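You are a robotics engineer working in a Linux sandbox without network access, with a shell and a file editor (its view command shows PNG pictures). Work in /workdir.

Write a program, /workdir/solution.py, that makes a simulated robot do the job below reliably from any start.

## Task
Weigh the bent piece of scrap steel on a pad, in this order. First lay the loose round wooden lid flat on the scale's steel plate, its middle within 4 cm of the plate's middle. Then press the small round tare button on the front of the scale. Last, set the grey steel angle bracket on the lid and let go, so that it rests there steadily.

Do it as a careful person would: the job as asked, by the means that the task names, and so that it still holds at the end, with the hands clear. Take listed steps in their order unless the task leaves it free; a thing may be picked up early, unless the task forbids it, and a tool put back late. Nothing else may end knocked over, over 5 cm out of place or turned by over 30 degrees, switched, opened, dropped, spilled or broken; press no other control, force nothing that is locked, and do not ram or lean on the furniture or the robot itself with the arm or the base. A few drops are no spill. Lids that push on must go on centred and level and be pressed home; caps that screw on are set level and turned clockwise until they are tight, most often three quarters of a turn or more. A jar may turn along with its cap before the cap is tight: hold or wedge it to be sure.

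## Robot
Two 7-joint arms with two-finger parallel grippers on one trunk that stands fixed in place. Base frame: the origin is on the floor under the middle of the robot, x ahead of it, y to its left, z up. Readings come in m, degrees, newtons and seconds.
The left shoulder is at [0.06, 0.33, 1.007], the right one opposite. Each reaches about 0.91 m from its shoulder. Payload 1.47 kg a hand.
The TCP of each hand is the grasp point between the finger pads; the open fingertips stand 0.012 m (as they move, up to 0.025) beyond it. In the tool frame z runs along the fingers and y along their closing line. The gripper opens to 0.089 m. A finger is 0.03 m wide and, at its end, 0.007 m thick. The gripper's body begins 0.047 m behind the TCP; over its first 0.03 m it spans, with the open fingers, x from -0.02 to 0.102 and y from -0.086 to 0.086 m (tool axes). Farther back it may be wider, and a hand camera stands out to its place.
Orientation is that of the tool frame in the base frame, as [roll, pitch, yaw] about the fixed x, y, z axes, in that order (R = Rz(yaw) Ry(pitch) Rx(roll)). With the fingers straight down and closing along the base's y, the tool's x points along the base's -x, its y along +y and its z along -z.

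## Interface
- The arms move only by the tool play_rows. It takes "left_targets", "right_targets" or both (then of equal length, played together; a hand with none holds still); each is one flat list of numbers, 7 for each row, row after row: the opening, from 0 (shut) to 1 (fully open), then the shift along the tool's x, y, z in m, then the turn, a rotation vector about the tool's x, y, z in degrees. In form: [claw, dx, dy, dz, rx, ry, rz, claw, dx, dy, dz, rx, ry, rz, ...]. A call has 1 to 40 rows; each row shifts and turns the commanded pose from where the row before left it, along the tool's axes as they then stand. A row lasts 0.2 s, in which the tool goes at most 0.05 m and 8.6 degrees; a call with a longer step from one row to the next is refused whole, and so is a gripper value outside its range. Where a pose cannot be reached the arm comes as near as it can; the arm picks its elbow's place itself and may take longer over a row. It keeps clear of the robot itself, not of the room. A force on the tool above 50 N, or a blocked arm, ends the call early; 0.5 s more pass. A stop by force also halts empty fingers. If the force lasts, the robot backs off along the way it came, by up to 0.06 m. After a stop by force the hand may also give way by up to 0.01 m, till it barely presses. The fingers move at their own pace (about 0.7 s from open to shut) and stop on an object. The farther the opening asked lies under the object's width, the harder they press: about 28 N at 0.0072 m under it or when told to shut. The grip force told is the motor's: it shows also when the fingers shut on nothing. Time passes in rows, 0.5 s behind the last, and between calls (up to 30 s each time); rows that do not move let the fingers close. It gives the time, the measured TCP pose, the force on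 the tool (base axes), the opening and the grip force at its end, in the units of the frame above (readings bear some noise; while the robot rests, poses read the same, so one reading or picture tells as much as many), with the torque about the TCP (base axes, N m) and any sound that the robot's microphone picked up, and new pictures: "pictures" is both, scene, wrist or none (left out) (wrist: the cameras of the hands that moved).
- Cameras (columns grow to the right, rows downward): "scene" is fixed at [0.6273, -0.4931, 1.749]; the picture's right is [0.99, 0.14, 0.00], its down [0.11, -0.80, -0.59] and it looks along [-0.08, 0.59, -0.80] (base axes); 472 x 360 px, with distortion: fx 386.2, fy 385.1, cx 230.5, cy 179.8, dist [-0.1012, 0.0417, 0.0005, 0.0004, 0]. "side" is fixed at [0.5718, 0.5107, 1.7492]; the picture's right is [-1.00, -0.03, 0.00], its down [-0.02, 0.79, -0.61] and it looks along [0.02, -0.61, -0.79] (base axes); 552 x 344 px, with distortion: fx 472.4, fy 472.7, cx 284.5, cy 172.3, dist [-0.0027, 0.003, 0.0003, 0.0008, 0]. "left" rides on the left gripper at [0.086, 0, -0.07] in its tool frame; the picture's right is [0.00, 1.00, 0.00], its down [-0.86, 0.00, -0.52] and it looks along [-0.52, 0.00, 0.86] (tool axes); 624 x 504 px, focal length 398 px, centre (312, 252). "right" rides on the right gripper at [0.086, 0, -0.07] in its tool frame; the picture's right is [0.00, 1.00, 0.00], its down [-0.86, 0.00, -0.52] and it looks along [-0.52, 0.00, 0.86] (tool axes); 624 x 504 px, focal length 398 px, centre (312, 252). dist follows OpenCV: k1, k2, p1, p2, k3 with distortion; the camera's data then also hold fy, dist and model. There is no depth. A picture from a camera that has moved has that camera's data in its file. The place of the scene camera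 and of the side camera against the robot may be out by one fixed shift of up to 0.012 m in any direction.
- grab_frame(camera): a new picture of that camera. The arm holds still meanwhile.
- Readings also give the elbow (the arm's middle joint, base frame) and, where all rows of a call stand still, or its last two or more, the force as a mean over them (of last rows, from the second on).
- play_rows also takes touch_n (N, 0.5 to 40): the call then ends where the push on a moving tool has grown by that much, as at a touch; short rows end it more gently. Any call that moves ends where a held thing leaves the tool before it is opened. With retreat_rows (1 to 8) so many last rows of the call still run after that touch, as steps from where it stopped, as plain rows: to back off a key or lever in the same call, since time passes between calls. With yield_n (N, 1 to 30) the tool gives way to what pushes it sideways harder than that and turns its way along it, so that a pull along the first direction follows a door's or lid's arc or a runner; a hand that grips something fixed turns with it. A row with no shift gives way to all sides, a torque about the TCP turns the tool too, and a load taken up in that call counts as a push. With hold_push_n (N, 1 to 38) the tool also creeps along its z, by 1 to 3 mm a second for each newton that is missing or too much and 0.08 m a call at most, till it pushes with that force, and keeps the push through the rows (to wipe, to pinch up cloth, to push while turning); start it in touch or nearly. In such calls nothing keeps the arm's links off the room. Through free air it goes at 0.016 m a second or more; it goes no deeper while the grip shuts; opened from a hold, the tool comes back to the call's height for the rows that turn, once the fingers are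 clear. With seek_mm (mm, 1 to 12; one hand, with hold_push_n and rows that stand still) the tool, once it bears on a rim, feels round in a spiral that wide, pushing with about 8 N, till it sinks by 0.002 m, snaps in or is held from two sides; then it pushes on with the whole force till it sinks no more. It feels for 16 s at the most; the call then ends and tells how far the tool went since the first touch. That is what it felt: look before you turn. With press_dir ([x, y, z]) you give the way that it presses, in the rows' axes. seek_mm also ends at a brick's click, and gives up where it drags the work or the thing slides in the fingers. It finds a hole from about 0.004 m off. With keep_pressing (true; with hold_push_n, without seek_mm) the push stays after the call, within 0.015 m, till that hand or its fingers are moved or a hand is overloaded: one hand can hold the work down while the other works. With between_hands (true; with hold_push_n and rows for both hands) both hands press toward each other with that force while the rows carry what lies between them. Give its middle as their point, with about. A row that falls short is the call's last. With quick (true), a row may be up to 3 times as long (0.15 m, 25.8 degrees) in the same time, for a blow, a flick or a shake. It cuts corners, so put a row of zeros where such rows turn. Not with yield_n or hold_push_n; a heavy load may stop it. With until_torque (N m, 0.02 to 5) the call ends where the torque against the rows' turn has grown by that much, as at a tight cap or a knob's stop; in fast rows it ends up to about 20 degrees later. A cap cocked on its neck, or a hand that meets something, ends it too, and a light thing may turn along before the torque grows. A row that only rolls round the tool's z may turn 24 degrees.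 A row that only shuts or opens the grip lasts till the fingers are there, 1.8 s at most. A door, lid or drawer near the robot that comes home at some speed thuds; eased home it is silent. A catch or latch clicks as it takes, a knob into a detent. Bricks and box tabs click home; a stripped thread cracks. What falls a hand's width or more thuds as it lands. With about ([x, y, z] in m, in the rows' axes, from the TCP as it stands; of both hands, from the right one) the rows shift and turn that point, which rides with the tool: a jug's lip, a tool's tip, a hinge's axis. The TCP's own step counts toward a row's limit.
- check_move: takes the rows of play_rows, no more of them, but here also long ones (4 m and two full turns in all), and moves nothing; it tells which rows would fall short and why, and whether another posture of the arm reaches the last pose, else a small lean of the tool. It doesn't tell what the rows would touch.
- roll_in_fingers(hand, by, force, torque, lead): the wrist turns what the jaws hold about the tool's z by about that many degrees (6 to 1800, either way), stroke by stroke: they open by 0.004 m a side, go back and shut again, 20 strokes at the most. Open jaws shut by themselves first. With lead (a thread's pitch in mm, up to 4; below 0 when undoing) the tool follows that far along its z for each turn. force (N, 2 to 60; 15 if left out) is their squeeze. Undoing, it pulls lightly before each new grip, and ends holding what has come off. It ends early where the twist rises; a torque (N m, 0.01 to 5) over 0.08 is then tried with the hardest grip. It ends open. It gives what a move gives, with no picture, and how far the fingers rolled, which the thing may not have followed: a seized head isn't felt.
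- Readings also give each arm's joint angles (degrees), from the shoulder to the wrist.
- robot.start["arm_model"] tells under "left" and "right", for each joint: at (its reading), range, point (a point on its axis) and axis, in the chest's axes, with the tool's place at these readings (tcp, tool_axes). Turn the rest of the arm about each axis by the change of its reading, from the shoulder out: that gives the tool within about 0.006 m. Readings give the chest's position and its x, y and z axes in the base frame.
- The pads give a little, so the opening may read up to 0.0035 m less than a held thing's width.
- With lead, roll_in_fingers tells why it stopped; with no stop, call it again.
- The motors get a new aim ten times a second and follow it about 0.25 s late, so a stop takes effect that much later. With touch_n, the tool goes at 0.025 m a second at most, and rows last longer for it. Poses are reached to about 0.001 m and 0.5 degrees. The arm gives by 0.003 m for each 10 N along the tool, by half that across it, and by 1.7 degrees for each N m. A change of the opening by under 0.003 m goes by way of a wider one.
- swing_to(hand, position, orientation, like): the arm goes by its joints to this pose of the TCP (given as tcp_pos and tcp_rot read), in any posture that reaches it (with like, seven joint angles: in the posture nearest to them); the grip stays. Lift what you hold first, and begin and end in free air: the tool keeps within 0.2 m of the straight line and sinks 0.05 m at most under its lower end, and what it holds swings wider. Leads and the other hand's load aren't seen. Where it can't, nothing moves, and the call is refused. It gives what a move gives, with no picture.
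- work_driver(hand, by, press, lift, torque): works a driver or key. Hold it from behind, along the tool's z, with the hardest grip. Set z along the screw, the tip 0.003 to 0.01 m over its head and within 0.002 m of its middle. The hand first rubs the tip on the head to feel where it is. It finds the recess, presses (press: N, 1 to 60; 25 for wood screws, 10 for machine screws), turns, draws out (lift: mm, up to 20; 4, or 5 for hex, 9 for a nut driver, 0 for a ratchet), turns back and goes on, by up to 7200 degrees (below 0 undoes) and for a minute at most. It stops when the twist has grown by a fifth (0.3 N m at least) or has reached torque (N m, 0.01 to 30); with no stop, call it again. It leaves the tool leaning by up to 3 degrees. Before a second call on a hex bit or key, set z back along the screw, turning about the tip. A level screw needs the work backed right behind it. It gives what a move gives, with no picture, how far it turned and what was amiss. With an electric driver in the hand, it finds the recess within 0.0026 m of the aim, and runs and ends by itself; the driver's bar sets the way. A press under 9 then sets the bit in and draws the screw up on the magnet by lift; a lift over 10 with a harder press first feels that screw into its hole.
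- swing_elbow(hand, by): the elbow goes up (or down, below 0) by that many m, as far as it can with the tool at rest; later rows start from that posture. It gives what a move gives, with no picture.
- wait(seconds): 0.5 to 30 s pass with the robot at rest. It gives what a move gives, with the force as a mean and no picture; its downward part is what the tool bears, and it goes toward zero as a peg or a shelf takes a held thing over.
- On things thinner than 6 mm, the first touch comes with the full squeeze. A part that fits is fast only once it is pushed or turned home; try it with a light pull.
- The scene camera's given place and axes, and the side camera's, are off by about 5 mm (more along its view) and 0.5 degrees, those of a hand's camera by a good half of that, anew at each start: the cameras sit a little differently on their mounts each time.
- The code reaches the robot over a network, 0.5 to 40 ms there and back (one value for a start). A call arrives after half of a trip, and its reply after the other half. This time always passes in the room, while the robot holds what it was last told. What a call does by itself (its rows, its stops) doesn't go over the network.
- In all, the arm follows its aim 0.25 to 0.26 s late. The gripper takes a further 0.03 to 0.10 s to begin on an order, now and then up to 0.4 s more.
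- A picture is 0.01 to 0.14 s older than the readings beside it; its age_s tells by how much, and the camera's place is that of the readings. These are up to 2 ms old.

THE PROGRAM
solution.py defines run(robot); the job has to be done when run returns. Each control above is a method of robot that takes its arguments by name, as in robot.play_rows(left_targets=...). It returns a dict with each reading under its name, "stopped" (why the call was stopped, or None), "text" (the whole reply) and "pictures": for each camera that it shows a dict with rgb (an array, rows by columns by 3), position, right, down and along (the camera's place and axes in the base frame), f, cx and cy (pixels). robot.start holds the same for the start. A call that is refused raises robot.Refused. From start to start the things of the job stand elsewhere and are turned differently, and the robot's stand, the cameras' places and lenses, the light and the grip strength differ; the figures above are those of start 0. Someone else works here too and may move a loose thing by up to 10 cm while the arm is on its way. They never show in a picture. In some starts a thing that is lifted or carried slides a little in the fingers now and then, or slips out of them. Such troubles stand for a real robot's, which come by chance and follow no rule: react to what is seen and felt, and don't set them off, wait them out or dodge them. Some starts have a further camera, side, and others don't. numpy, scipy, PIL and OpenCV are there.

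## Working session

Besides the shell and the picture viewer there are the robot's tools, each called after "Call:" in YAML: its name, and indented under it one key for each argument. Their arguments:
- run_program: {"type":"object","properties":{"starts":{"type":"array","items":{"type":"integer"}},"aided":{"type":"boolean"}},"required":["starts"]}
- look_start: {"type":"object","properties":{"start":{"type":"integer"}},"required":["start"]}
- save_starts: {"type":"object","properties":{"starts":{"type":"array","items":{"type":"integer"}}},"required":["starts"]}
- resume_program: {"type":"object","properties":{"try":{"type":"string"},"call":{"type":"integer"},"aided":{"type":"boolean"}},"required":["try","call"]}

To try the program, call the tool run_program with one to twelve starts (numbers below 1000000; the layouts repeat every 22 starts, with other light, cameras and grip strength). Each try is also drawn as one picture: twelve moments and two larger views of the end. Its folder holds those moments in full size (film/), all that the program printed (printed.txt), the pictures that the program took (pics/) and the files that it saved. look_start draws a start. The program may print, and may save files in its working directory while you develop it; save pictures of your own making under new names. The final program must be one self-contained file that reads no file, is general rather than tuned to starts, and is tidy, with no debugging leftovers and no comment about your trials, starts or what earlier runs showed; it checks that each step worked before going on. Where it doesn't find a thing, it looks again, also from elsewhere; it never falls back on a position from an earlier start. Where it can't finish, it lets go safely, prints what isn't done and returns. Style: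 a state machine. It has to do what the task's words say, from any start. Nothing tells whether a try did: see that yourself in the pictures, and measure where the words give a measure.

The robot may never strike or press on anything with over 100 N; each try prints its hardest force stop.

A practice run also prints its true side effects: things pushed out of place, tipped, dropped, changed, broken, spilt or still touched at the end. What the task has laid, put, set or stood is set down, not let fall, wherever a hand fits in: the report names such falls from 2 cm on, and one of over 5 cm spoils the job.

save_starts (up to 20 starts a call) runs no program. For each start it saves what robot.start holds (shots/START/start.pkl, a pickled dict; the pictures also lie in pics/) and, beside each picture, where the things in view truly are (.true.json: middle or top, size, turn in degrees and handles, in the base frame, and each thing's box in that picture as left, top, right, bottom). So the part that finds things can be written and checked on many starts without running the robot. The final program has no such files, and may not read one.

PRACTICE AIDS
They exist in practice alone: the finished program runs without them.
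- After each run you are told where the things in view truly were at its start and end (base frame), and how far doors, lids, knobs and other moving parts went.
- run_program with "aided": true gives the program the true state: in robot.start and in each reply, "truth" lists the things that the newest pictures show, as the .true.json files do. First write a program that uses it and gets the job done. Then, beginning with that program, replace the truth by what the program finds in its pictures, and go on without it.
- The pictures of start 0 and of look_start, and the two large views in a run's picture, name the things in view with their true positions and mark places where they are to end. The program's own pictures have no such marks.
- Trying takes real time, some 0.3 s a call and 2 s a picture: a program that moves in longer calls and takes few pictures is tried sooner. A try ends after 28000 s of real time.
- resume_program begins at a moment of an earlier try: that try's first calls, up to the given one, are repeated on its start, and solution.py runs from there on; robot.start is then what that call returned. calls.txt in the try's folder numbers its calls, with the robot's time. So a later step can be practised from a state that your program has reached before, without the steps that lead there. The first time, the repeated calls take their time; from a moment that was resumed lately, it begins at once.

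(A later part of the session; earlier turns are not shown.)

```bash
cd /workdir; cat > dev/summ.py <<'E'
import pickle,json,glob,sys,os
for i in sorted(int(x) for x in os.listdir('shots')):
    s=pickle.load(open(f'shots/{i}/start.pkl','rb'))
    th={}
    for f in glob.glob(f'shots/{i}/pics/*.true.json'):
        for t in json.load(open(f))['things']: th[t['name']]=t
    g=lambda n,k: th[n][k] if n in th else None
    print(i,len(s['pictures']),'lid',g('lid','centre'),'pan',g('sample scale pan','top'),g('sample scale pan','yaw'),'br',g('steel angle bracket','centre'),g('steel angle bracket','yaw'),g('steel angle bracket','size'), s['pictures']['scene']['position'].round(2), s['pictures']['scene']['rgb'].shape)
E
python3 dev/summ.py
python3 - <<'E'
import pickle,numpy as np,cv2
for cam in ['scene','side']:
    ims=[]
    for i in range(12):
        s=pickle.load(open(f'shots/{i}/start.pkl','rb'))
        im=cv2.resize(s['pictures'][cam]['rgb'],(480,340)); cv2.putText(im,str(i),(5,20),0,0.7,(255,0,0),2); ims.append(im)
    m=np.vstack([np.hstack(ims[k*4:k*4+4]) for k in range(3)])
    cv2.imwrite(f'dev/m_{cam}.png',m[...,::-1])
E
```

```text
0 4 lid [0.51, -0.15, 0.913] pan [0.83, 0.07, 1.005] -90.0 br [0.502, 0.115, 0.922] 34.0 [0.06, 0.04, 0.045] [ 0.63 -0.49  1.75] (360, 472, 3)
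1 4 lid [0.46, -0.25, 0.913] pan [0.78, -0.03, 1.005] -90.0 br [0.486, 0.056, 0.922] -126.0 [0.06, 0.04, 0.045] [ 0.79 -0.76  1.5 ] (360, 472, 3)
2 4 lid [0.46, -0.15, 0.913] pan [0.78, 0.07, 1.005] -90.0 br [0.362, -0.044, 0.922] -103.0 [0.06, 0.04, 0.045] [0.8  1.02 1.68] (360, 472, 3)
3 4 lid [0.537, 0.255, 0.913] pan [0.608, 0.636, 1.005] -45.0 br [0.265, 0.392, 0.922] 164.0 [0.06, 0.04, 0.045] [ 0.72 -0.14  1.74] (360, 472, 3)
4 4 lid [0.51, -0.2, 0.913] pan [0.83, 0.02, 1.005] -90.0 br [0.507, 0.172, 0.922] -81.0 [0.06, 0.04, 0.045] [0.84 0.62 1.59] (360, 472, 3)
5 4 lid [0.51, -0.2, 0.913] pan [0.83, 0.02, 1.005] -90.0 br [0.523, 0.115, 0.922] -5.0 [0.06, 0.04, 0.045] [ 0.8  -0.7   1.53] (360, 472, 3)
6 4 lid [0.46, -0.25, 0.913] pan [0.78, -0.03, 1.005] -90.0 br [0.494, 0.007, 0.922] 43.0 [0.06, 0.04, 0.045] [0.8  0.3  1.76] (360, 472, 3)
7 4 lid [0.31, -0.1, 0.913] pan [0.63, 0.12, 1.005] -90.0 br [0.255, 0.166, 0.922] -162.0 [0.06, 0.04, 0.045] [ 0.46 -0.6   1.6 ] (360, 472, 3)
8 4 lid [0.51, -0.15, 0.913] pan [0.83, 0.07, 1.005] -90.0 br [0.465, 0.198, 0.922] 168.0 [0.06, 0.04, 0.045] [0.77 0.71 2.07] (360, 472, 3)
9 4 lid [0.56, -0.15, 0.913] pan [0.88, 0.07, 1.005] -90.0 br [0.624, 0.094, 0.922] 98.0 [0.06, 0.04, 0.045] [0.76 0.5  1.75] (360, 472, 3)
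10 4 lid [0.51, -0.15, 0.913] pan [0.83, 0.07, 1.005] -90.0 br [0.553, 0.155, 0.922] -16.0 [0.06, 0.04, 0.045] [0.79 0.64 1.59] (360, 472, 3)
11 4 lid [0.46, -0.25, 0.913] pan [0.78, -0.03, 1.005] -90.0 br [0.359, 0.077, 0.922] -163.0 [0.06, 0.04, 0.045] [ 0.76 -0.55  1.82] (360, 472, 3)
12 4 lid [0.502, 0.219, 0.913] pan [0.573, 0.601, 1.005] -45.0 br [0.27, 0.443, 0.922] 54.0 [0.06, 0.04, 0.045] [ 1.06 -0.69  1.9 ] (360, 472, 3)
13 4 lid [0.46, -0.15, 0.913] pan [0.78, 0.07, 1.005] -90.0 br [0.38, 0.103, 0.922] -141.0 [0.06, 0.04, 0.045] [0.66 0.55 1.73] (360, 472, 3)
14 4 lid [0.51, -0.2, 0.913] pan [0.83, 0.02, 1.005] -90.0 br [0.576, 0.093, 0.922] -17.0 [0.06, 0.04, 0.045] [ 0.75 -0.65  1.65] (360, 472, 3)
15 4 lid [0.46, -0.15, 0.913] pan [0.78, 0.07, 1.005] -90.0 br [0.39, 0.103, 0.922] -170.0 [0.06, 0.04, 0.045] [ 0.74 -0.49  1.74] (360, 472, 3)
16 4 lid [0.51, -0.2, 0.913] pan [0.83, 0.02, 1.005] -90.0 br [0.543, 0.165, 0.922] -153.0 [0.06, 0.04, 0.045] [ 0.8  -0.48  1.76] (360, 472, 3)
17 4 lid [0.46, -0.25, 0.913] pan [0.78, -0.03, 1.005] -90.0 br [0.414, 0.09, 0.922] -13.0 [0.06, 0.04, 0.045] [0.85 0.47 1.68] (360, 472, 3)
18 4 lid [0.46, -0.25, 0.913] pan [0.78, -0.03, 1.005] -90.0 br [0.478, 0.105, 0.922] -52.0 [0.06, 0.04, 0.045] [ 0.67 -0.94  1.89] (360, 472, 3)
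19 4 lid [0.46, -0.15, 0.913] pan [0.78, 0.07, 1.005] -90.0 br [0.492, 0.131, 0.922] 99.0 [0.06, 0.04, 0.045] [0.63 0.56 1.71] (360, 472, 3)
20 4 lid [0.51, -0.15, 0.913] pan [0.83, 0.07, 1.005] -90.0 br [0.557, 0.215, 0.922] 86.0 [0.06, 0.04, 0.045] [ 0.75 -0.52  1.72] (360, 472, 3)
21 4 lid [0.51, -0.2, 0.913] pan [0.83, 0.02, 1.005] -90.0 br [0.444, 0.053, 0.922] -41.0 [0.06, 0.04, 0.045] [0.76 0.55 1.66] (360, 472, 3)
22 4 lid [0.51, -0.15, 0.913] pan [0.83, 0.07, 1.005] -90.0 br [0.502, 0.115, 0.922] 34.0 [0.06, 0.04, 0.045] [0.84 0.47 1.74] (360, 472, 3)
23 4 lid [0.46, -0.25, 0.913] pan [0.78, -0.03, 1.005] -90.0 br [0.486, 0.056, 0.922] -126.0 [0.06, 0.04, 0.045] [ 0.75 -0.68  1.63] (360, 472, 3)
24 4 lid [0.46, -0.15, 0.913] pan [0.78, 0.07, 1.005] -90.0 br [0.362, -0.044, 0.922] -103.0 [0.06, 0.04, 0.045] [ 0.44 -0.72  1.55] (360, 472, 3)
25 4 lid [0.537, 0.255, 0.913] pan [0.608, 0.636, 1.005] -45.0 br [0.265, 0.392, 0.922] 164.0 [0.06, 0.04, 0.045] [-0.07  0.89  1.59] (360, 472, 3)
26 4 lid [0.51, -0.2, 0.913] pan [0.83, 0.02, 1.005] -90.0 br [0.507, 0.172, 0.922] -81.0 [0.06, 0.04, 0.045] [ 0.5  -0.55  1.75] (360, 472, 3)
27 4 lid [0.51, -0.2, 0.913] pan [0.83, 0.02, 1.005] -90.0 br [0.523, 0.115, 0.922] -5.0 [0.06, 0.04, 0.045] [0.83 0.61 2.03] (360, 472, 3)
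28 4 lid [0.46, -0.25, 0.913] pan [0.78, -0.03, 1.005] -90.0 br [0.494, 0.007, 0.922] 43.0 [0.06, 0.04, 0.045] [ 0.85 -0.54  1.7 ] (360, 472, 3)
29 4 lid [0.31, -0.1, 0.913] pan [0.63, 0.12, 1.005] -90.0 br [0.255, 0.166, 0.922] -162.0 [0.06, 0.04, 0.045] [0.53 0.67 1.64] (360, 472, 3)
30 4 lid [0.51, -0.15, 0.913] pan [0.83, 0.07, 1.005] -90.0 br [0.465, 0.198, 0.922] 168.0 [0.06, 0.04, 0.045] [0.55 0.75 1.54] (360, 472, 3)
31 4 lid [0.56, -0.15, 0.913] pan [0.88, 0.07, 1.005] -90.0 br [0.624, 0.094, 0.922] 98.0 [0.06, 0.04, 0.045] [0.61 0.55 1.75] (360, 472, 3)
32 4 lid [0.51, -0.15, 0.913] pan [0.83, 0.07, 1.005] -90.0 br [0.553, 0.155, 0.922] -16.0 [0.06, 0.04, 0.045] [ 0.76 -0.68  1.51] (360, 472, 3)
33 4 lid [0.46, -0.25, 0.913] pan [0.78, -0.03, 1.005] -90.0 br [0.359, 0.077, 0.922] -163.0 [0.06, 0.04, 0.045] [ 0.52 -0.85  1.56] (360, 472, 3)
34 4 lid [0.502, 0.219, 0.913] pan [0.573, 0.601, 1.005] -45.0 br [0.27, 0.443, 0.922] 54.0 [0.06, 0.04, 0.045] [ 1.17 -0.28  1.59] (360, 472, 3)
35 4 lid [0.46, -0.15, 0.913] pan [0.78, 0.07, 1.005] -90.0 br [0.38, 0.103, 0.922] -141.0 [0.06, 0.04, 0.045] [0.85 0.46 1.73] (360, 472, 3)
36 4 lid [0.51, -0.2, 0.913] pan [0.83, 0.02, 1.005] -90.0 br [0.576, 0.093, 0.922] -17.0 [0.06, 0.04, 0.045] [0.57 0.52 1.69] (360, 472, 3)
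37 4 lid [0.46, -0.15, 0.913] pan [0.78, 0.07, 1.005] -90.0 br [0.39, 0.103, 0.922] -170.0 [0.06, 0.04, 0.045] [0.78 0.58 1.66] (360, 472, 3)
38 4 lid [0.51, -0.2, 0.913] pan [0.83, 0.02, 1.005] -90.0 br [0.543, 0.165, 0.922] -153.0 [0.06, 0.04, 0.045] [0.84 0.47 1.72] (360, 472, 3)
39 4 lid [0.46, -0.25, 0.913] pan [0.78, -0.03, 1.005] -90.0 br [0.414, 0.09, 0.922] -13.0 [0.06, 0.04, 0.045] [ 0.64 -0.68  1.72] (360, 472, 3)
```

View /workdir/dev/m_scene.png

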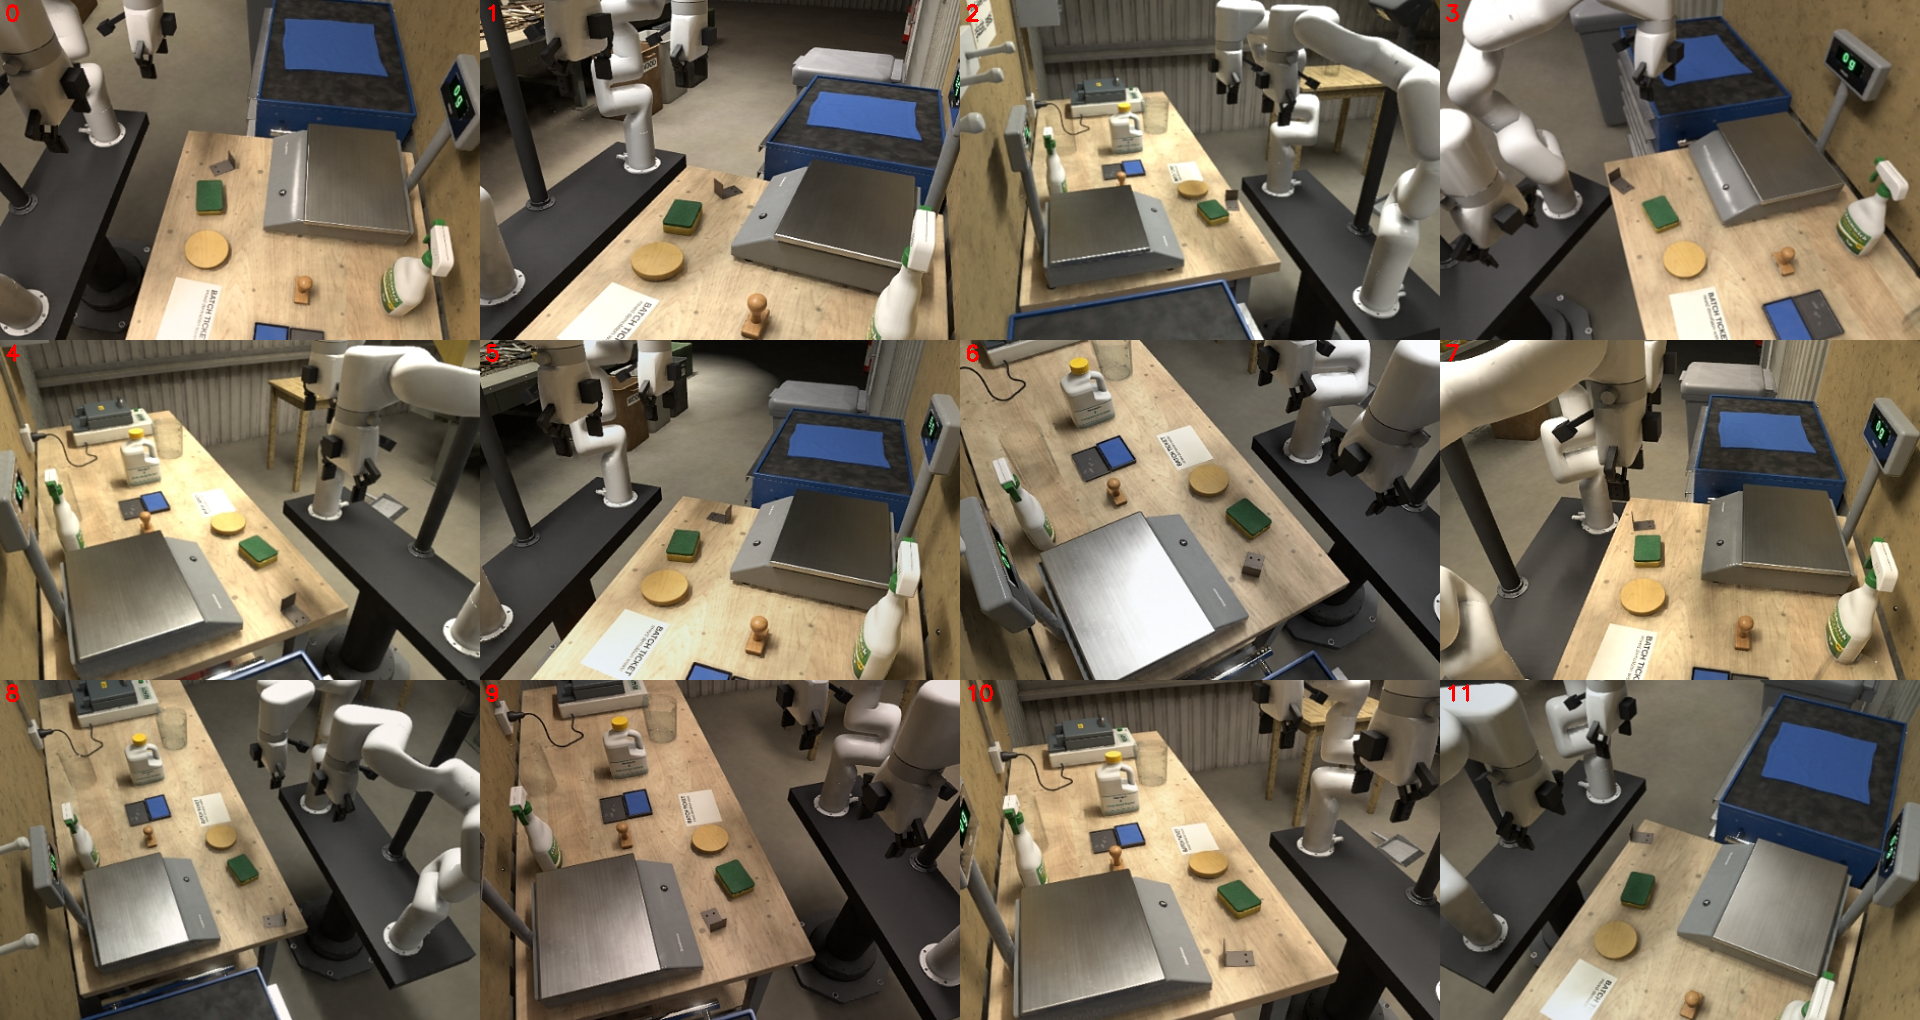

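```bash
cd /workdir; python3 - <<'E'
import pickle,numpy as np,cv2,json
def crops(name,out,ids,cams,pad=20,S=300):
    ims=[]
    for i in ids:
        s=pickle.load(open(f'shots/{i}/start.pkl','rb'))
        for cam in cams:
            th={t['name']:t for t in json.load(open(f'shots/{i}/pics/000_{cam}.true.json'))['things']}
            if name not in th or 'box' not in th[name]: continue
            l,t,r,b=th[name]['box']; c=((l+r)//2,(t+b)//2); h=max(r-l,b-t)//2+pad
            im=cv2.getRectSubPix(s['pictures'][cam]['rgb'],(2*h,2*h),c)
            im=cv2.resize(im,(S,S),interpolation=cv2.INTER_CUBIC); cv2.putText(im,f'{i} {cam}',(5,20),0,0.6,(255,0,0),2); ims.append(im)
    while len(ims)%6: ims.append(np.zeros_like(ims[0]))
    ims=ims[:18]
    m=np.vstack([np.hstack(ims[k*6:k*6+6]) for k in range(len(ims)//6)])
    cv2.imwrite(out,m[...,::-1])
crops('lid','dev/c_lid.png',range(0,9),['right','scene'],pad=10)
crops('steel angle bracket','dev/c_br.png',range(0,18),['left'],pad=10)
E
```

```text
(no output)
```

View /workdir/dev/c_lid.png

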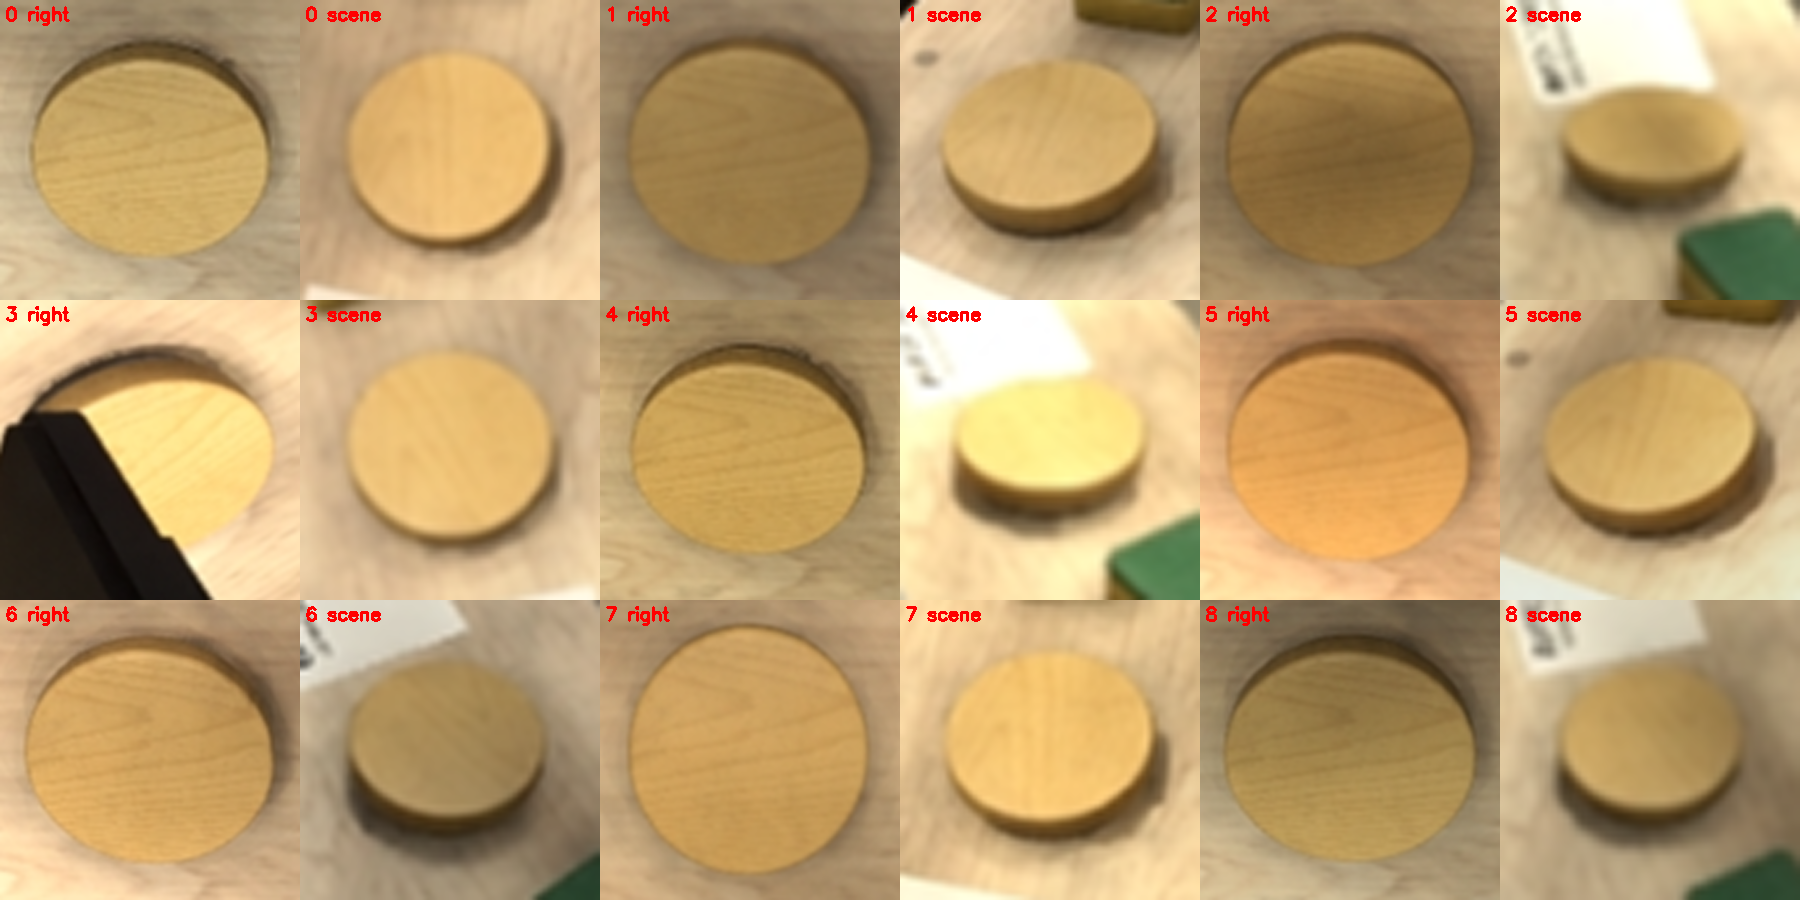

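View /workdir/dev/c_br.png

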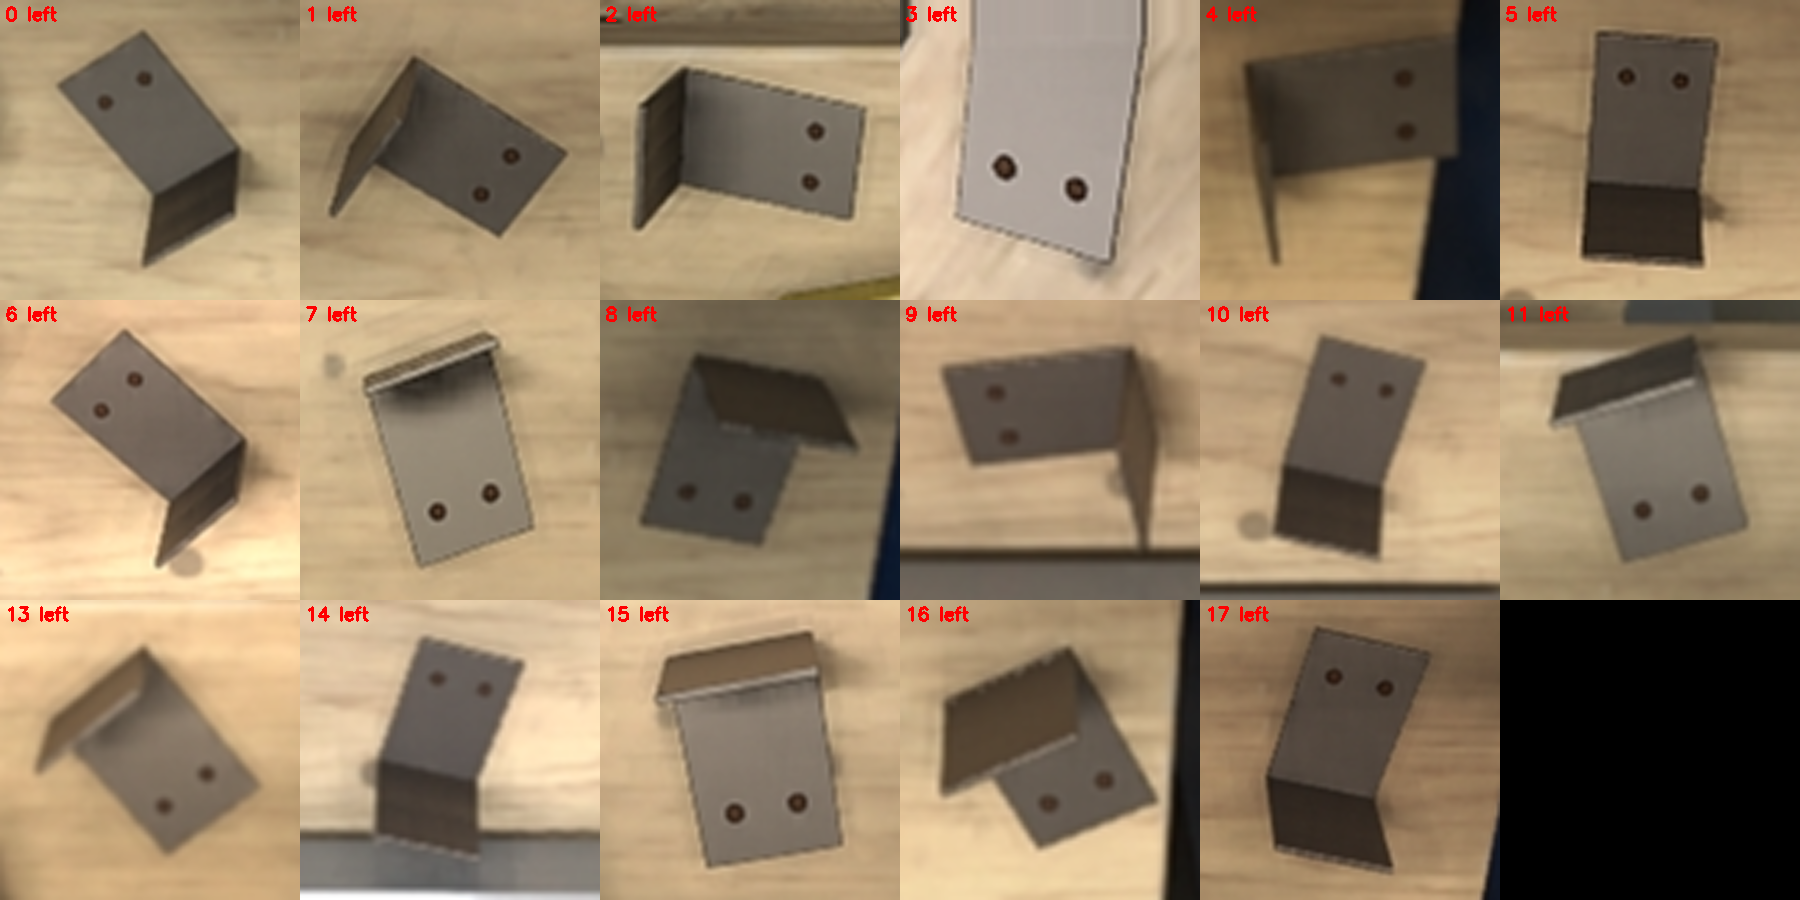

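```bash
cd /workdir; cat > dev/lib0.py <<'E'
import numpy as np, cv2, pickle
from scipy.spatial.transform import Rotation as Rot
np.set_printoptions(precision=4, suppress=True, linewidth=160)

def tool_R(heading, tilt, cam_up=True):
    """heading, tilt (from vertical) in degrees"""
    h, t = np.radians(heading), np.radians(tilt)
    f = np.array([np.cos(h), np.sin(h), 0.]); u = np.array([0, 0, 1.])
    z = f*np.sin(t) - u*np.cos(t); x = f*np.cos(t) + u*np.sin(t)
    if not cam_up: x = -x
    return np.column_stack([x, np.cross(z, x), z])

class Bot:
    def __init__(s, robot):
        s.r = robot; s.last = robot.start; s.grip = {'left': 1., 'right': 1.}; s.n = 0
        for h in s.grip: s.grip[h] = 1. if s.last[h+'_opening'] > 0.087 else 0.
    def pose(s, h):
        return np.array(s.last[h+'_tcp_pos']), Rot.from_euler('xyz', s.last[h+'_tcp_rot'], degrees=True).as_matrix()
    def rows(s, h, p, R, grip, step, turn):
        p0, R0 = s.pose(h)
        if p is None: p = p0
        if R is None: R = R0
        rv = Rot.from_matrix(R0.T@R).as_rotvec()
        n = int(max(1, np.ceil(np.linalg.norm(p-p0)/step), np.ceil(np.degrees(np.linalg.norm(rv))/turn)))
        out = []
        for k in range(n):
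            Rk = R0@Rot.from_rotvec(rv*k/n).as_matrix()
            out += [grip, *(Rk.T@(p-p0)/n), *np.degrees(rv/n)]
        return [float(x) for x in out]
    def show(s, h, tag=''):
        l = s.last
        print(tag, h, 't', l['t'], 'p', l[h+'_tcp_pos'], l[h+'_tcp_rot'], 'F', l[h+'_wrist_force'], 'T', l[h+'_wrist_torque'], 'open', l[h+'_opening'], l[h+'_grasp_force'], 'q', l[h+'_joint angles'], 'stop', l['stopped'])
    def move(s, h, p=None, R=None, grip=None, step=0.03, turn=6, still=0, tag='', **kw):
        if grip is not None: s.grip[h] = grip
        rows = s.rows(h, None if p is None else np.array(p, float), R, s.grip[h], step, turn)+[s.grip[h], 0, 0, 0, 0, 0, 0]*still
        while rows:
            s.last = s.r.play_rows(**{h+'_targets': rows[:280]}, **kw); rows = rows[280:]
            if s.last['stopped']: break
        s.show(h, tag)
        return s.last
    def swing(s, h, p, R, like=None, tag='swing'):
        kw = {} if like is None else {'like': [float(x) for x in like]}
        s.last = s.r.swing_to(hand=h, position=[float(x) for x in p], orientation=[float(x) for x in Rot.from_matrix(R).as_euler('xyz', degrees=True)], **kw)
        s.show(h, tag)
    def pic(s, cam):
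        r = s.r.grab_frame(camera=cam)
        return r['pictures'][cam]
E
cat > dev/e1.py <<'E'
def run(robot):
    b = Bot(robot)
    h='right'
    b.move(h, [0.40,-0.15,1.12], tool_R(0,30,False))
    print(b.last['text'])
    b.pic(h)
    b.move(h, [0.434,-0.15,1.0], tool_R(0,50,False), touch_n=10)
    r=robot.grab_frame(camera=h); print(r.keys()); print(r['text'])
    b.move(h, [0.434,-0.15,0.97], tool_R(0,55,False), touch_n=10)
    b.pic(h)
    b.move(h, [0.434,-0.15,1.15], tool_R(0,30,False))
    rows=b.rows(h,np.array([0.83,0.07,1.03]),tool_R(20,50,False),1,0.5,100)
    r=robot.check_move(right_targets=rows); print({k:v for k,v in r.items() if k!='pictures'})
    b.swing(h,[0.45,-0.15,1.15],tool_R(0,45,True))
    b.pic(h); b.pic('scene'); b.pic('side')
    b.move(h, [0.60,-0.0,1.06], tool_R(0,45,True))
    b.pic(h); b.pic('scene'); b.pic('side')
    b.move(h, grip=0, still=4)
    b.pic(h); b.pic('scene'); b.pic('side')
    b.move(h, [0.75,0.0,1.12], tool_R(15,70,True))
    b.pic(h); b.pic('scene'); b.pic('side')
E
cat dev/lib0.py dev/e1.py > solution.py
```

```text
(no output)
```

Call:
run_program:
  starts: [0]
  aided: true

```text
start 0: the program ran to its end; ended at 22 s after 24 calls; force stops 0; side effects: none; picture: runs/003_start0/film.png
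truly, at the start (base frame, m): lid middle [0.51, -0.15, 0.913], turned 90.0 degrees; sample scale pan top [0.83, 0.07, 1.005], turned -90.0 degrees; sample scale tare button middle [0.666, 0.01, 0.964], slid to -0.0 (shut 0.0, open 0.002); steel angle bracket middle [0.502, 0.115, 0.922], turned 34.0 degrees; sponge middle [0.49, 0.0, 0.916]
truly, at the end (base frame, m): lid middle [0.51, -0.15, 0.913], turned 90.0 degrees; sample scale pan top [0.83, 0.07, 1.005], turned -90.0 degrees; sample scale tare button middle [0.666, 0.01, 0.964], slid to -0.0 (shut 0.0, open 0.002); steel angle bracket middle [0.502, 0.115, 0.922], turned 34.0 degrees; sample scale middle [0.81, 0.07, 1.11], turned -90.0 degrees; spray bottle trigger middle [0.93, -0.163, 1.125], turned to -0.0 degrees (shut 0.0, open 20.0); rubber stamp middle [0.73, -0.22, 0.939], turned -90.0 degrees; spray bottle middle [0.93, -0.2, 1.035], turned -90.0 degrees; sponge middle [0.49, 0.0, 0.916]; left sample bench drawer middle [0.578, -0.171, 0.778], slid to 0.0 (shut 0.0, open 0.415); ink pad middle [0.71, -0.36, 0.908], turned -90.0 degrees; batch ticket middle [0.5, -0.3, 0.9], turned -94.0 degrees
truly, parts that move: sample scale tare button slides from 0 (shut) to 2 (open) mm: -0 at the start, -0 to -0 on the way, -0 at the end; left sample bench drawer slides from 0 (shut) to 415 (open) mm: 0 at the start, 0 to 0 on the way, 0 at the end; spray bottle trigger turns from 0 (shut) to 20 (open) degrees: -0 at the start, -0 to -0 on the way, -0 at the end
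] [-179.6, 55.1, -179.5] F [0.9, -0.2, -0.7] T [0.01, -0.05, -0.02] open 0.0886 0.1 q [-9.9, -36.8, 34.1, 160.0, -77.6, 3.1, -76.2] stop None
 right t 12.1 p [0.4329, -0.1512, 1.1507] [179.5, 29.8, 179.9] F [0.3, 0.0, -0.8] T [0.05, -0.01, -0.01] open 0.0886 0.0 q [37.0, -31.8, -2.8, 126.0, -19.8, 61.7, -139.9] stop None
{'stopped': None, 'text': 'every row is in reach', 'every row is in reach': '', 'truth': [{'name': 'lid', 'centre': [0.51, -0.15, 0.913], 'size': [0.1, 0.1, 0.025], 'yaw': 90.0, 'tilt': 0, 'foot_top_z': [0.9, 0.925]}, {'name': 'sample scale pan', 'top': [0.83, 0.07, 1.005], 'size': [0.296, 0.22], 'yaw': -90.0}, {'name': 'sample scale tare button', 'centre': [0.666, 0.01, 0.964], 'handles': [[0.666, 0.01, 0.966]], 'moves': 'slides', 'axis': [0.51, 0.0, -0.86], 'now': -0.0, 'shut_open': [0.0, 0.002]}, {'name': 'steel angle bracket', 'centre': [0.502, 0.115, 0.922], 'size': [0.06, 0.04, 0.045], 'yaw': 34.0, 'tilt': 0, 'foot_top_z': [0.9, 0.945]}, {'name': 'sponge', 'centre': [0.49, 0.0, 0.916], 'corners': [[0.453, 0.039, 0.903], [0.468, -0.049, 0.917], [0.527, -0.039, 0.903], [0.512, 0.049, 0.903]], 'top_z': 0.932}, {'name': 'batch ticket', 'centre': [0.5, -0.3, 0.9], 'size': [0.148, 0.105, 0.0], 'yaw': -94.0, 'tilt': 0, 'foot_top_z': [0.9, 0.9]}, {'name': 'rubber stamp', 'centre': [0.73, -0.22, 0.939], 'size': [0.062, 0.032, 0.078], 'yaw': -90.0, 'tilt': 0, 'foot_top_z': [0.9, 0.978], 'handles': [[0.73, -0.22, 0.961]]}, {'name': 'left sample bench drawer', 'centre': [0.578, -0.171, 0.778], 'handles': [[0.396, -0.171, 0.798]], 'moves': 'slides', 'axis': [-1.0, 0.0, 0.0], 'now': 0.0, 'shut_open': [0.0, 0.415]}, {'name': 'ink pad', 'centre': [0.71, -0.36, 0.908], 'size': [0.11, 0.144, 0.016], 'yaw': -90.0, 'tilt': 0, 'foot_top_z': [0.9, 0.916]}]}
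swing right t 15.4 p [0.4502, -0.1504, 1.1501] [179.9, -45.0, 0.2] F [-0.6, -0.2, 0.1] T [0.0, -0.02, -0.03] open 0.0886 0.2 q [-32.8, -60.0, 44.7, 135.9, 40.8, 49.1, -4.6] stop None
 right t 17.7 p [0.5989, 0.0007, 1.0602] [179.8, -44.9, 0.1] F [0.0, 1.0, 0.3] T [-0.01, -0.05, -0.01] open 0.0886 0.1 q [-69.9, -49.4, 88.9, 108.1, 43.7, 34.6, 9.5] stop None
 right t 19.8 p [0.5988, 0.0003, 1.0603] [-180.0, -44.9, 0.1] F [-1.0, 0.2, -0.4] T [0.01, -0.02, 0.02] open 0.0 22.6 q [-69.8, -49.3, 88.9, 108.3, 43.8, 34.4, 9.3] stop None
 right t 22.4 p [0.7519, 0.0002, 1.118] [179.9, -69.8, 14.7] F [-1.6, -0.2, 0.1] T [0.01, -0.03, 0.02] open 0.0 22.8 q [-114.9, -37.2, 137.0, 87.0, 61.2, -4.1, -33.6] stop None
```

```bash
cd /workdir; ls runs/003_start0 runs/003_start0/pics; cat runs/003_start0/printed.txt | cut -c1-400; cat runs/003_start0/calls.txt | cut -c1-200
cat > dev/mont.py <<'E'
import sys,cv2,numpy as np,os
out=sys.argv[1]; cols=int(sys.argv[2]); W=int(sys.argv[3]); fs=sys.argv[4:]
ims=[]
for f in fs:
    im=cv2.imread(f); H=int(W*504/624); s=min(W/im.shape[1],H/im.shape[0]); im=cv2.resize(im,None,fx=s,fy=s,interpolation=cv2.INTER_CUBIC if s>1 else cv2.INTER_AREA)
    c=np.zeros((H,W,3),np.uint8); c[:im.shape[0],:im.shape[1]]=im[:H,:W]
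    lab=f.replace('runs/','').replace('/pics/',' ').replace('.png','')
    cv2.putText(c,lab[-34:],(4,16),0,0.5,(0,0,255),2); ims.append(c)
while len(ims)%cols: ims.append(np.zeros_like(ims[0]))
cv2.imwrite(out,np.vstack([np.hstack(ims[k:k+cols]) for k in range(0,len(ims),cols)]))
E
python3 dev/mont.py dev/m.png 3 624 $(ls runs/003_start0/pics/*.png | grep -v 000_ | head -9)
```

```text
runs/003_start0:
calls.txt
film
film.png
pics
printed.txt
solution.py

runs/003_start0/pics:
000_left.json
000_left.png
000_right.json
000_right.png
000_scene.json
000_scene.png
000_side.json
000_side.png
002_right.json
002_right.png
005_right.json
005_right.png
007_right.json
007_right.png
012_right.json
012_right.png
013_scene.json
013_scene.png
014_side.json
014_side.png
016_right.json
016_right.png
017_scene.json
017_scene.png
018_side.json
018_side.png
020_right.json
020_right.png
021_scene.json
021_scene.png
022_side.json
022_side.png
024_right.json
024_right.png
025_scene.json
025_scene.png
026_side.json
026_side.png
 right t 2.7 p [0.3994, -0.1486, 1.1203] [-180.0, 29.9, 179.9] F [-0.4, -0.4, 0.5] T [0.03, -0.03, 0.0] open 0.0886 0.0 q [37.7, -37.6, -0.3, 134.5, -20.7, 60.2, -135.8] stop None
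t: 2.7
left_tcp_pos: [0.3521, 0.1713, 1.2212]
left_tcp_rot: [180.0, 0.0, 180.0]
left_wrist_force: [-0.8, -0.3, 0.3]
left_wrist_torque: [-0.01, 0.02, 0.02]
left_opening: 0.0886
left_grasp_force: 0.1
left_joint angles: [61.6, -22.6, -22.3, 94.1, -8.7, 106.7, -141.7]
left_elbow: [0.0419, 0.3973, 1.295]
right_tcp_pos: [0.3994, -0.1486, 1.1203]
right_tcp_rot: [-180.0, 29.9, 179.9]
right_wrist_force: [-0.4, -0.4, 0.5]
right_wrist_torque: [0.03, -0.03, 0.0]
right_opening: 0.0886
right_grasp_force: 0.0
right_joint angles: [37.7, -37.6, -0.3, 134.5, -20.7, 60.2, -135.8]
right_elbow: [-0.0467, -0.4127, 1.2707]
right joints allow a turn about the tool's z of: [360.0, -60.0]
chest position: [-0.0001, 0.0, 1.0071]
chest axes: [[1.0, 0.0, 0.0001], [0.0, 1.0, 0.0], [-0.0001, 0.0, 1.0]]
 right t 8.4 p [0.4358, -0.1516, 0.9993] [-180.0, 49.9, 179.9] F [0.2, -0.3, 0.7] T [0.01, 0.0, 0.01] open 0.0886 0.0 q [14.2, -35.0, 13.7, 159.1, -55.1, 16.9, -103.1] stop None
dict_keys(['stopped', 'text', 'taken', 'truth', 'pictures'])
taken
 right t 10.2 p [0.4347, -0.15, 0.9692] [-179.6, 55.1, -179.5] F [0.9, -0.2, -0.7] T [0.01, -0.05, -0.02] open 0.0886 0.1 q [-9.9, -36.8, 34.1, 160.0, -77.6, 3.1, -76.2] stop None
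 right t 12.1 p [0.4329, -0.1512, 1.1507] [179.5, 29.8, 179.9] F [0.3, 0.0, -0.8] T [0.05, -0.01, -0.01] open 0.0886 0.0 q [37.0, -31.8, -2.8, 126.0, -19.8, 61.7, -139.9] stop None
{'stopped': None, 'text': 'every row is in reach', 'every row is in reach': '', 'truth': [{'name': 'lid', 'centre': [0.51, -0.15, 0.913], 'size': [0.1, 0.1, 0.025], 'yaw': 90.0, 'tilt': 0, 'foot_top_z': [0.9, 0.925]}, {'name': 'sample scale pan', 'top': [0.83, 0.07, 1.005], 'size': [0.296, 0.22], 'yaw': -90.0}, {'name': 'sample scale tare button', 'centre': [0.666, 0.01, 0.964], 'handles': [[0.666
swing right t 15.4 p [0.4502, -0.1504, 1.1501] [179.9, -45.0, 0.2] F [-0.6, -0.2, 0.1] T [0.0, -0.02, -0.03] open 0.0886 0.2 q [-32.8, -60.0, 44.7, 135.9, 40.8, 49.1, -4.6] stop None
 right t 17.7 p [0.5989, 0.0007, 1.0602] [179.8, -44.9, 0.1] F [0.0, 1.0, 0.3] T [-0.01, -0.05, -0.01] open 0.0886 0.1 q [-69.9, -49.4, 88.9, 108.1, 43.7, 34.6, 9.5] stop None
 right t 19.8 p [0.5988, 0.0003, 1.0603] [-180.0, -44.9, 0.1] F [-1.0, 0.2, -0.4] T [0.01, -0.02, 0.02] open 0.0 22.6 q [-69.8, -49.3, 88.9, 108.3, 43.8, 34.4, 9.3] stop None
 right t 22.4 p [0.7519, 0.0002, 1.118] [179.9, -69.8, 14.7] F [-1.6, -0.2, 0.1] T [0.01, -0.03, 0.02] open 0.0 22.8 q [-114.9, -37.2, 137.0, 87.0, 61.2, -4.1, -33.6] stop None
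1 2.7 s play_rows
2 2.7 s grab_frame
3 8.4 s play_rows
4 8.4 s grab_frame
5 10.2 s play_rows
6 10.2 s grab_frame
7 12.1 s play_rows
8 12.1 s check_move
9 15.4 s swing_to
10 15.5 s grab_frame
11 15.5 s grab_frame
12 15.5 s grab_frame
13 17.7 s play_rows
14 17.7 s grab_frame
15 17.7 s grab_frame
16 17.7 s grab_frame
17 19.8 s play_rows
18 19.8 s grab_frame
19 19.9 s grab_frame
20 19.9 s grab_frame
21 22.4 s play_rows
22 22.4 s grab_frame
23 22.4 s grab_frame
24 22.4 s grab_frame
```

View /workdir/dev/m.png

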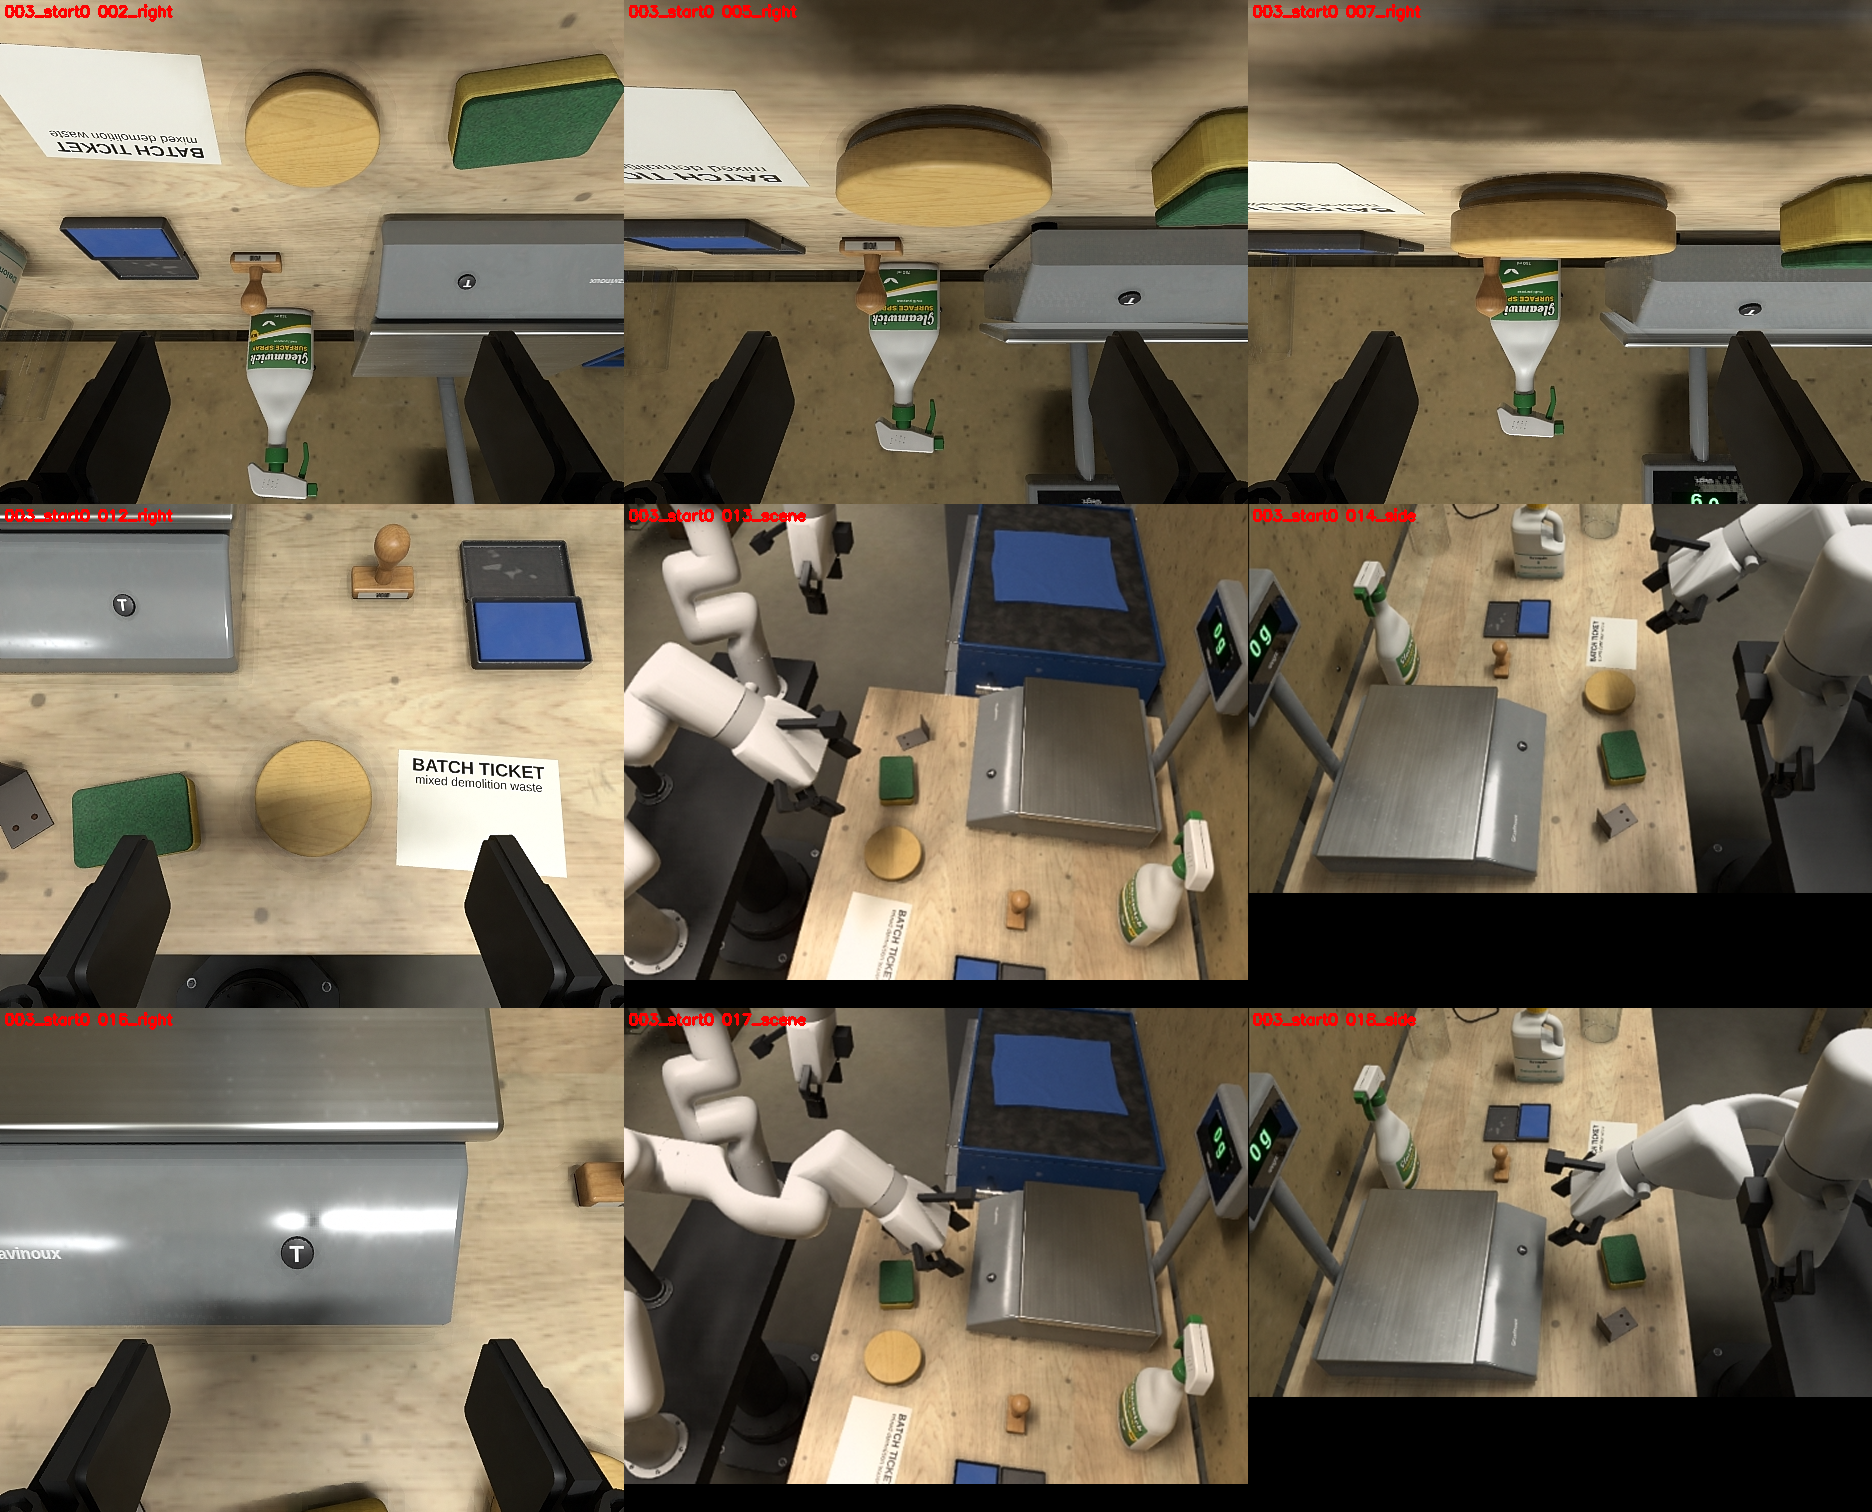

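```bash
cd /workdir; cat > dev/e2.py <<'E'
def truth(b,name):
    return [t for t in b.last['truth'] if t['name']==name][0]
def run(robot):
    b = Bot(robot)
    h='right'
    lid=np.array(truth(b,'lid')['centre'])
    hd,th=10,60
    R=tool_R(hd,th); f=np.array([np.cos(np.radians(hd)),np.sin(np.radians(hd)),0])
    t=np.radians(th)
    z=0.903+0.012*np.cos(t)+0.015*np.sin(t)
    p=lid-f*0.065; p[2]=z
    b.swing(h,p+[0,0,0.15],R)
    b.move(h,p+[0,0,0.02],R)
    b.move(h,p,R,touch_n=5); b.pic(h)
    b.move(h,p+f*0.032,R,touch_n=4,still=2); b.pic(h); print(truth(b,'lid'))
    b.move(h,grip=0,still=3,pictures='wrist'); print(truth(b,'lid'))
    p,_=b.pose(h)
    b.move(h,p+[0,0,0.02],step=0.005,still=2,pictures='both'); print(truth(b,'lid'))
    b.move(h,p+[0,0,0.06],step=0.01,still=5,pictures='both'); print(truth(b,'lid'))
    b.last=robot.wait(seconds=5); b.show(h); b.move(h,pictures='both'); print(truth(b,'lid'))
E
cat dev/lib0.py dev/e2.py > solution.py
```

```text
(no output)
```

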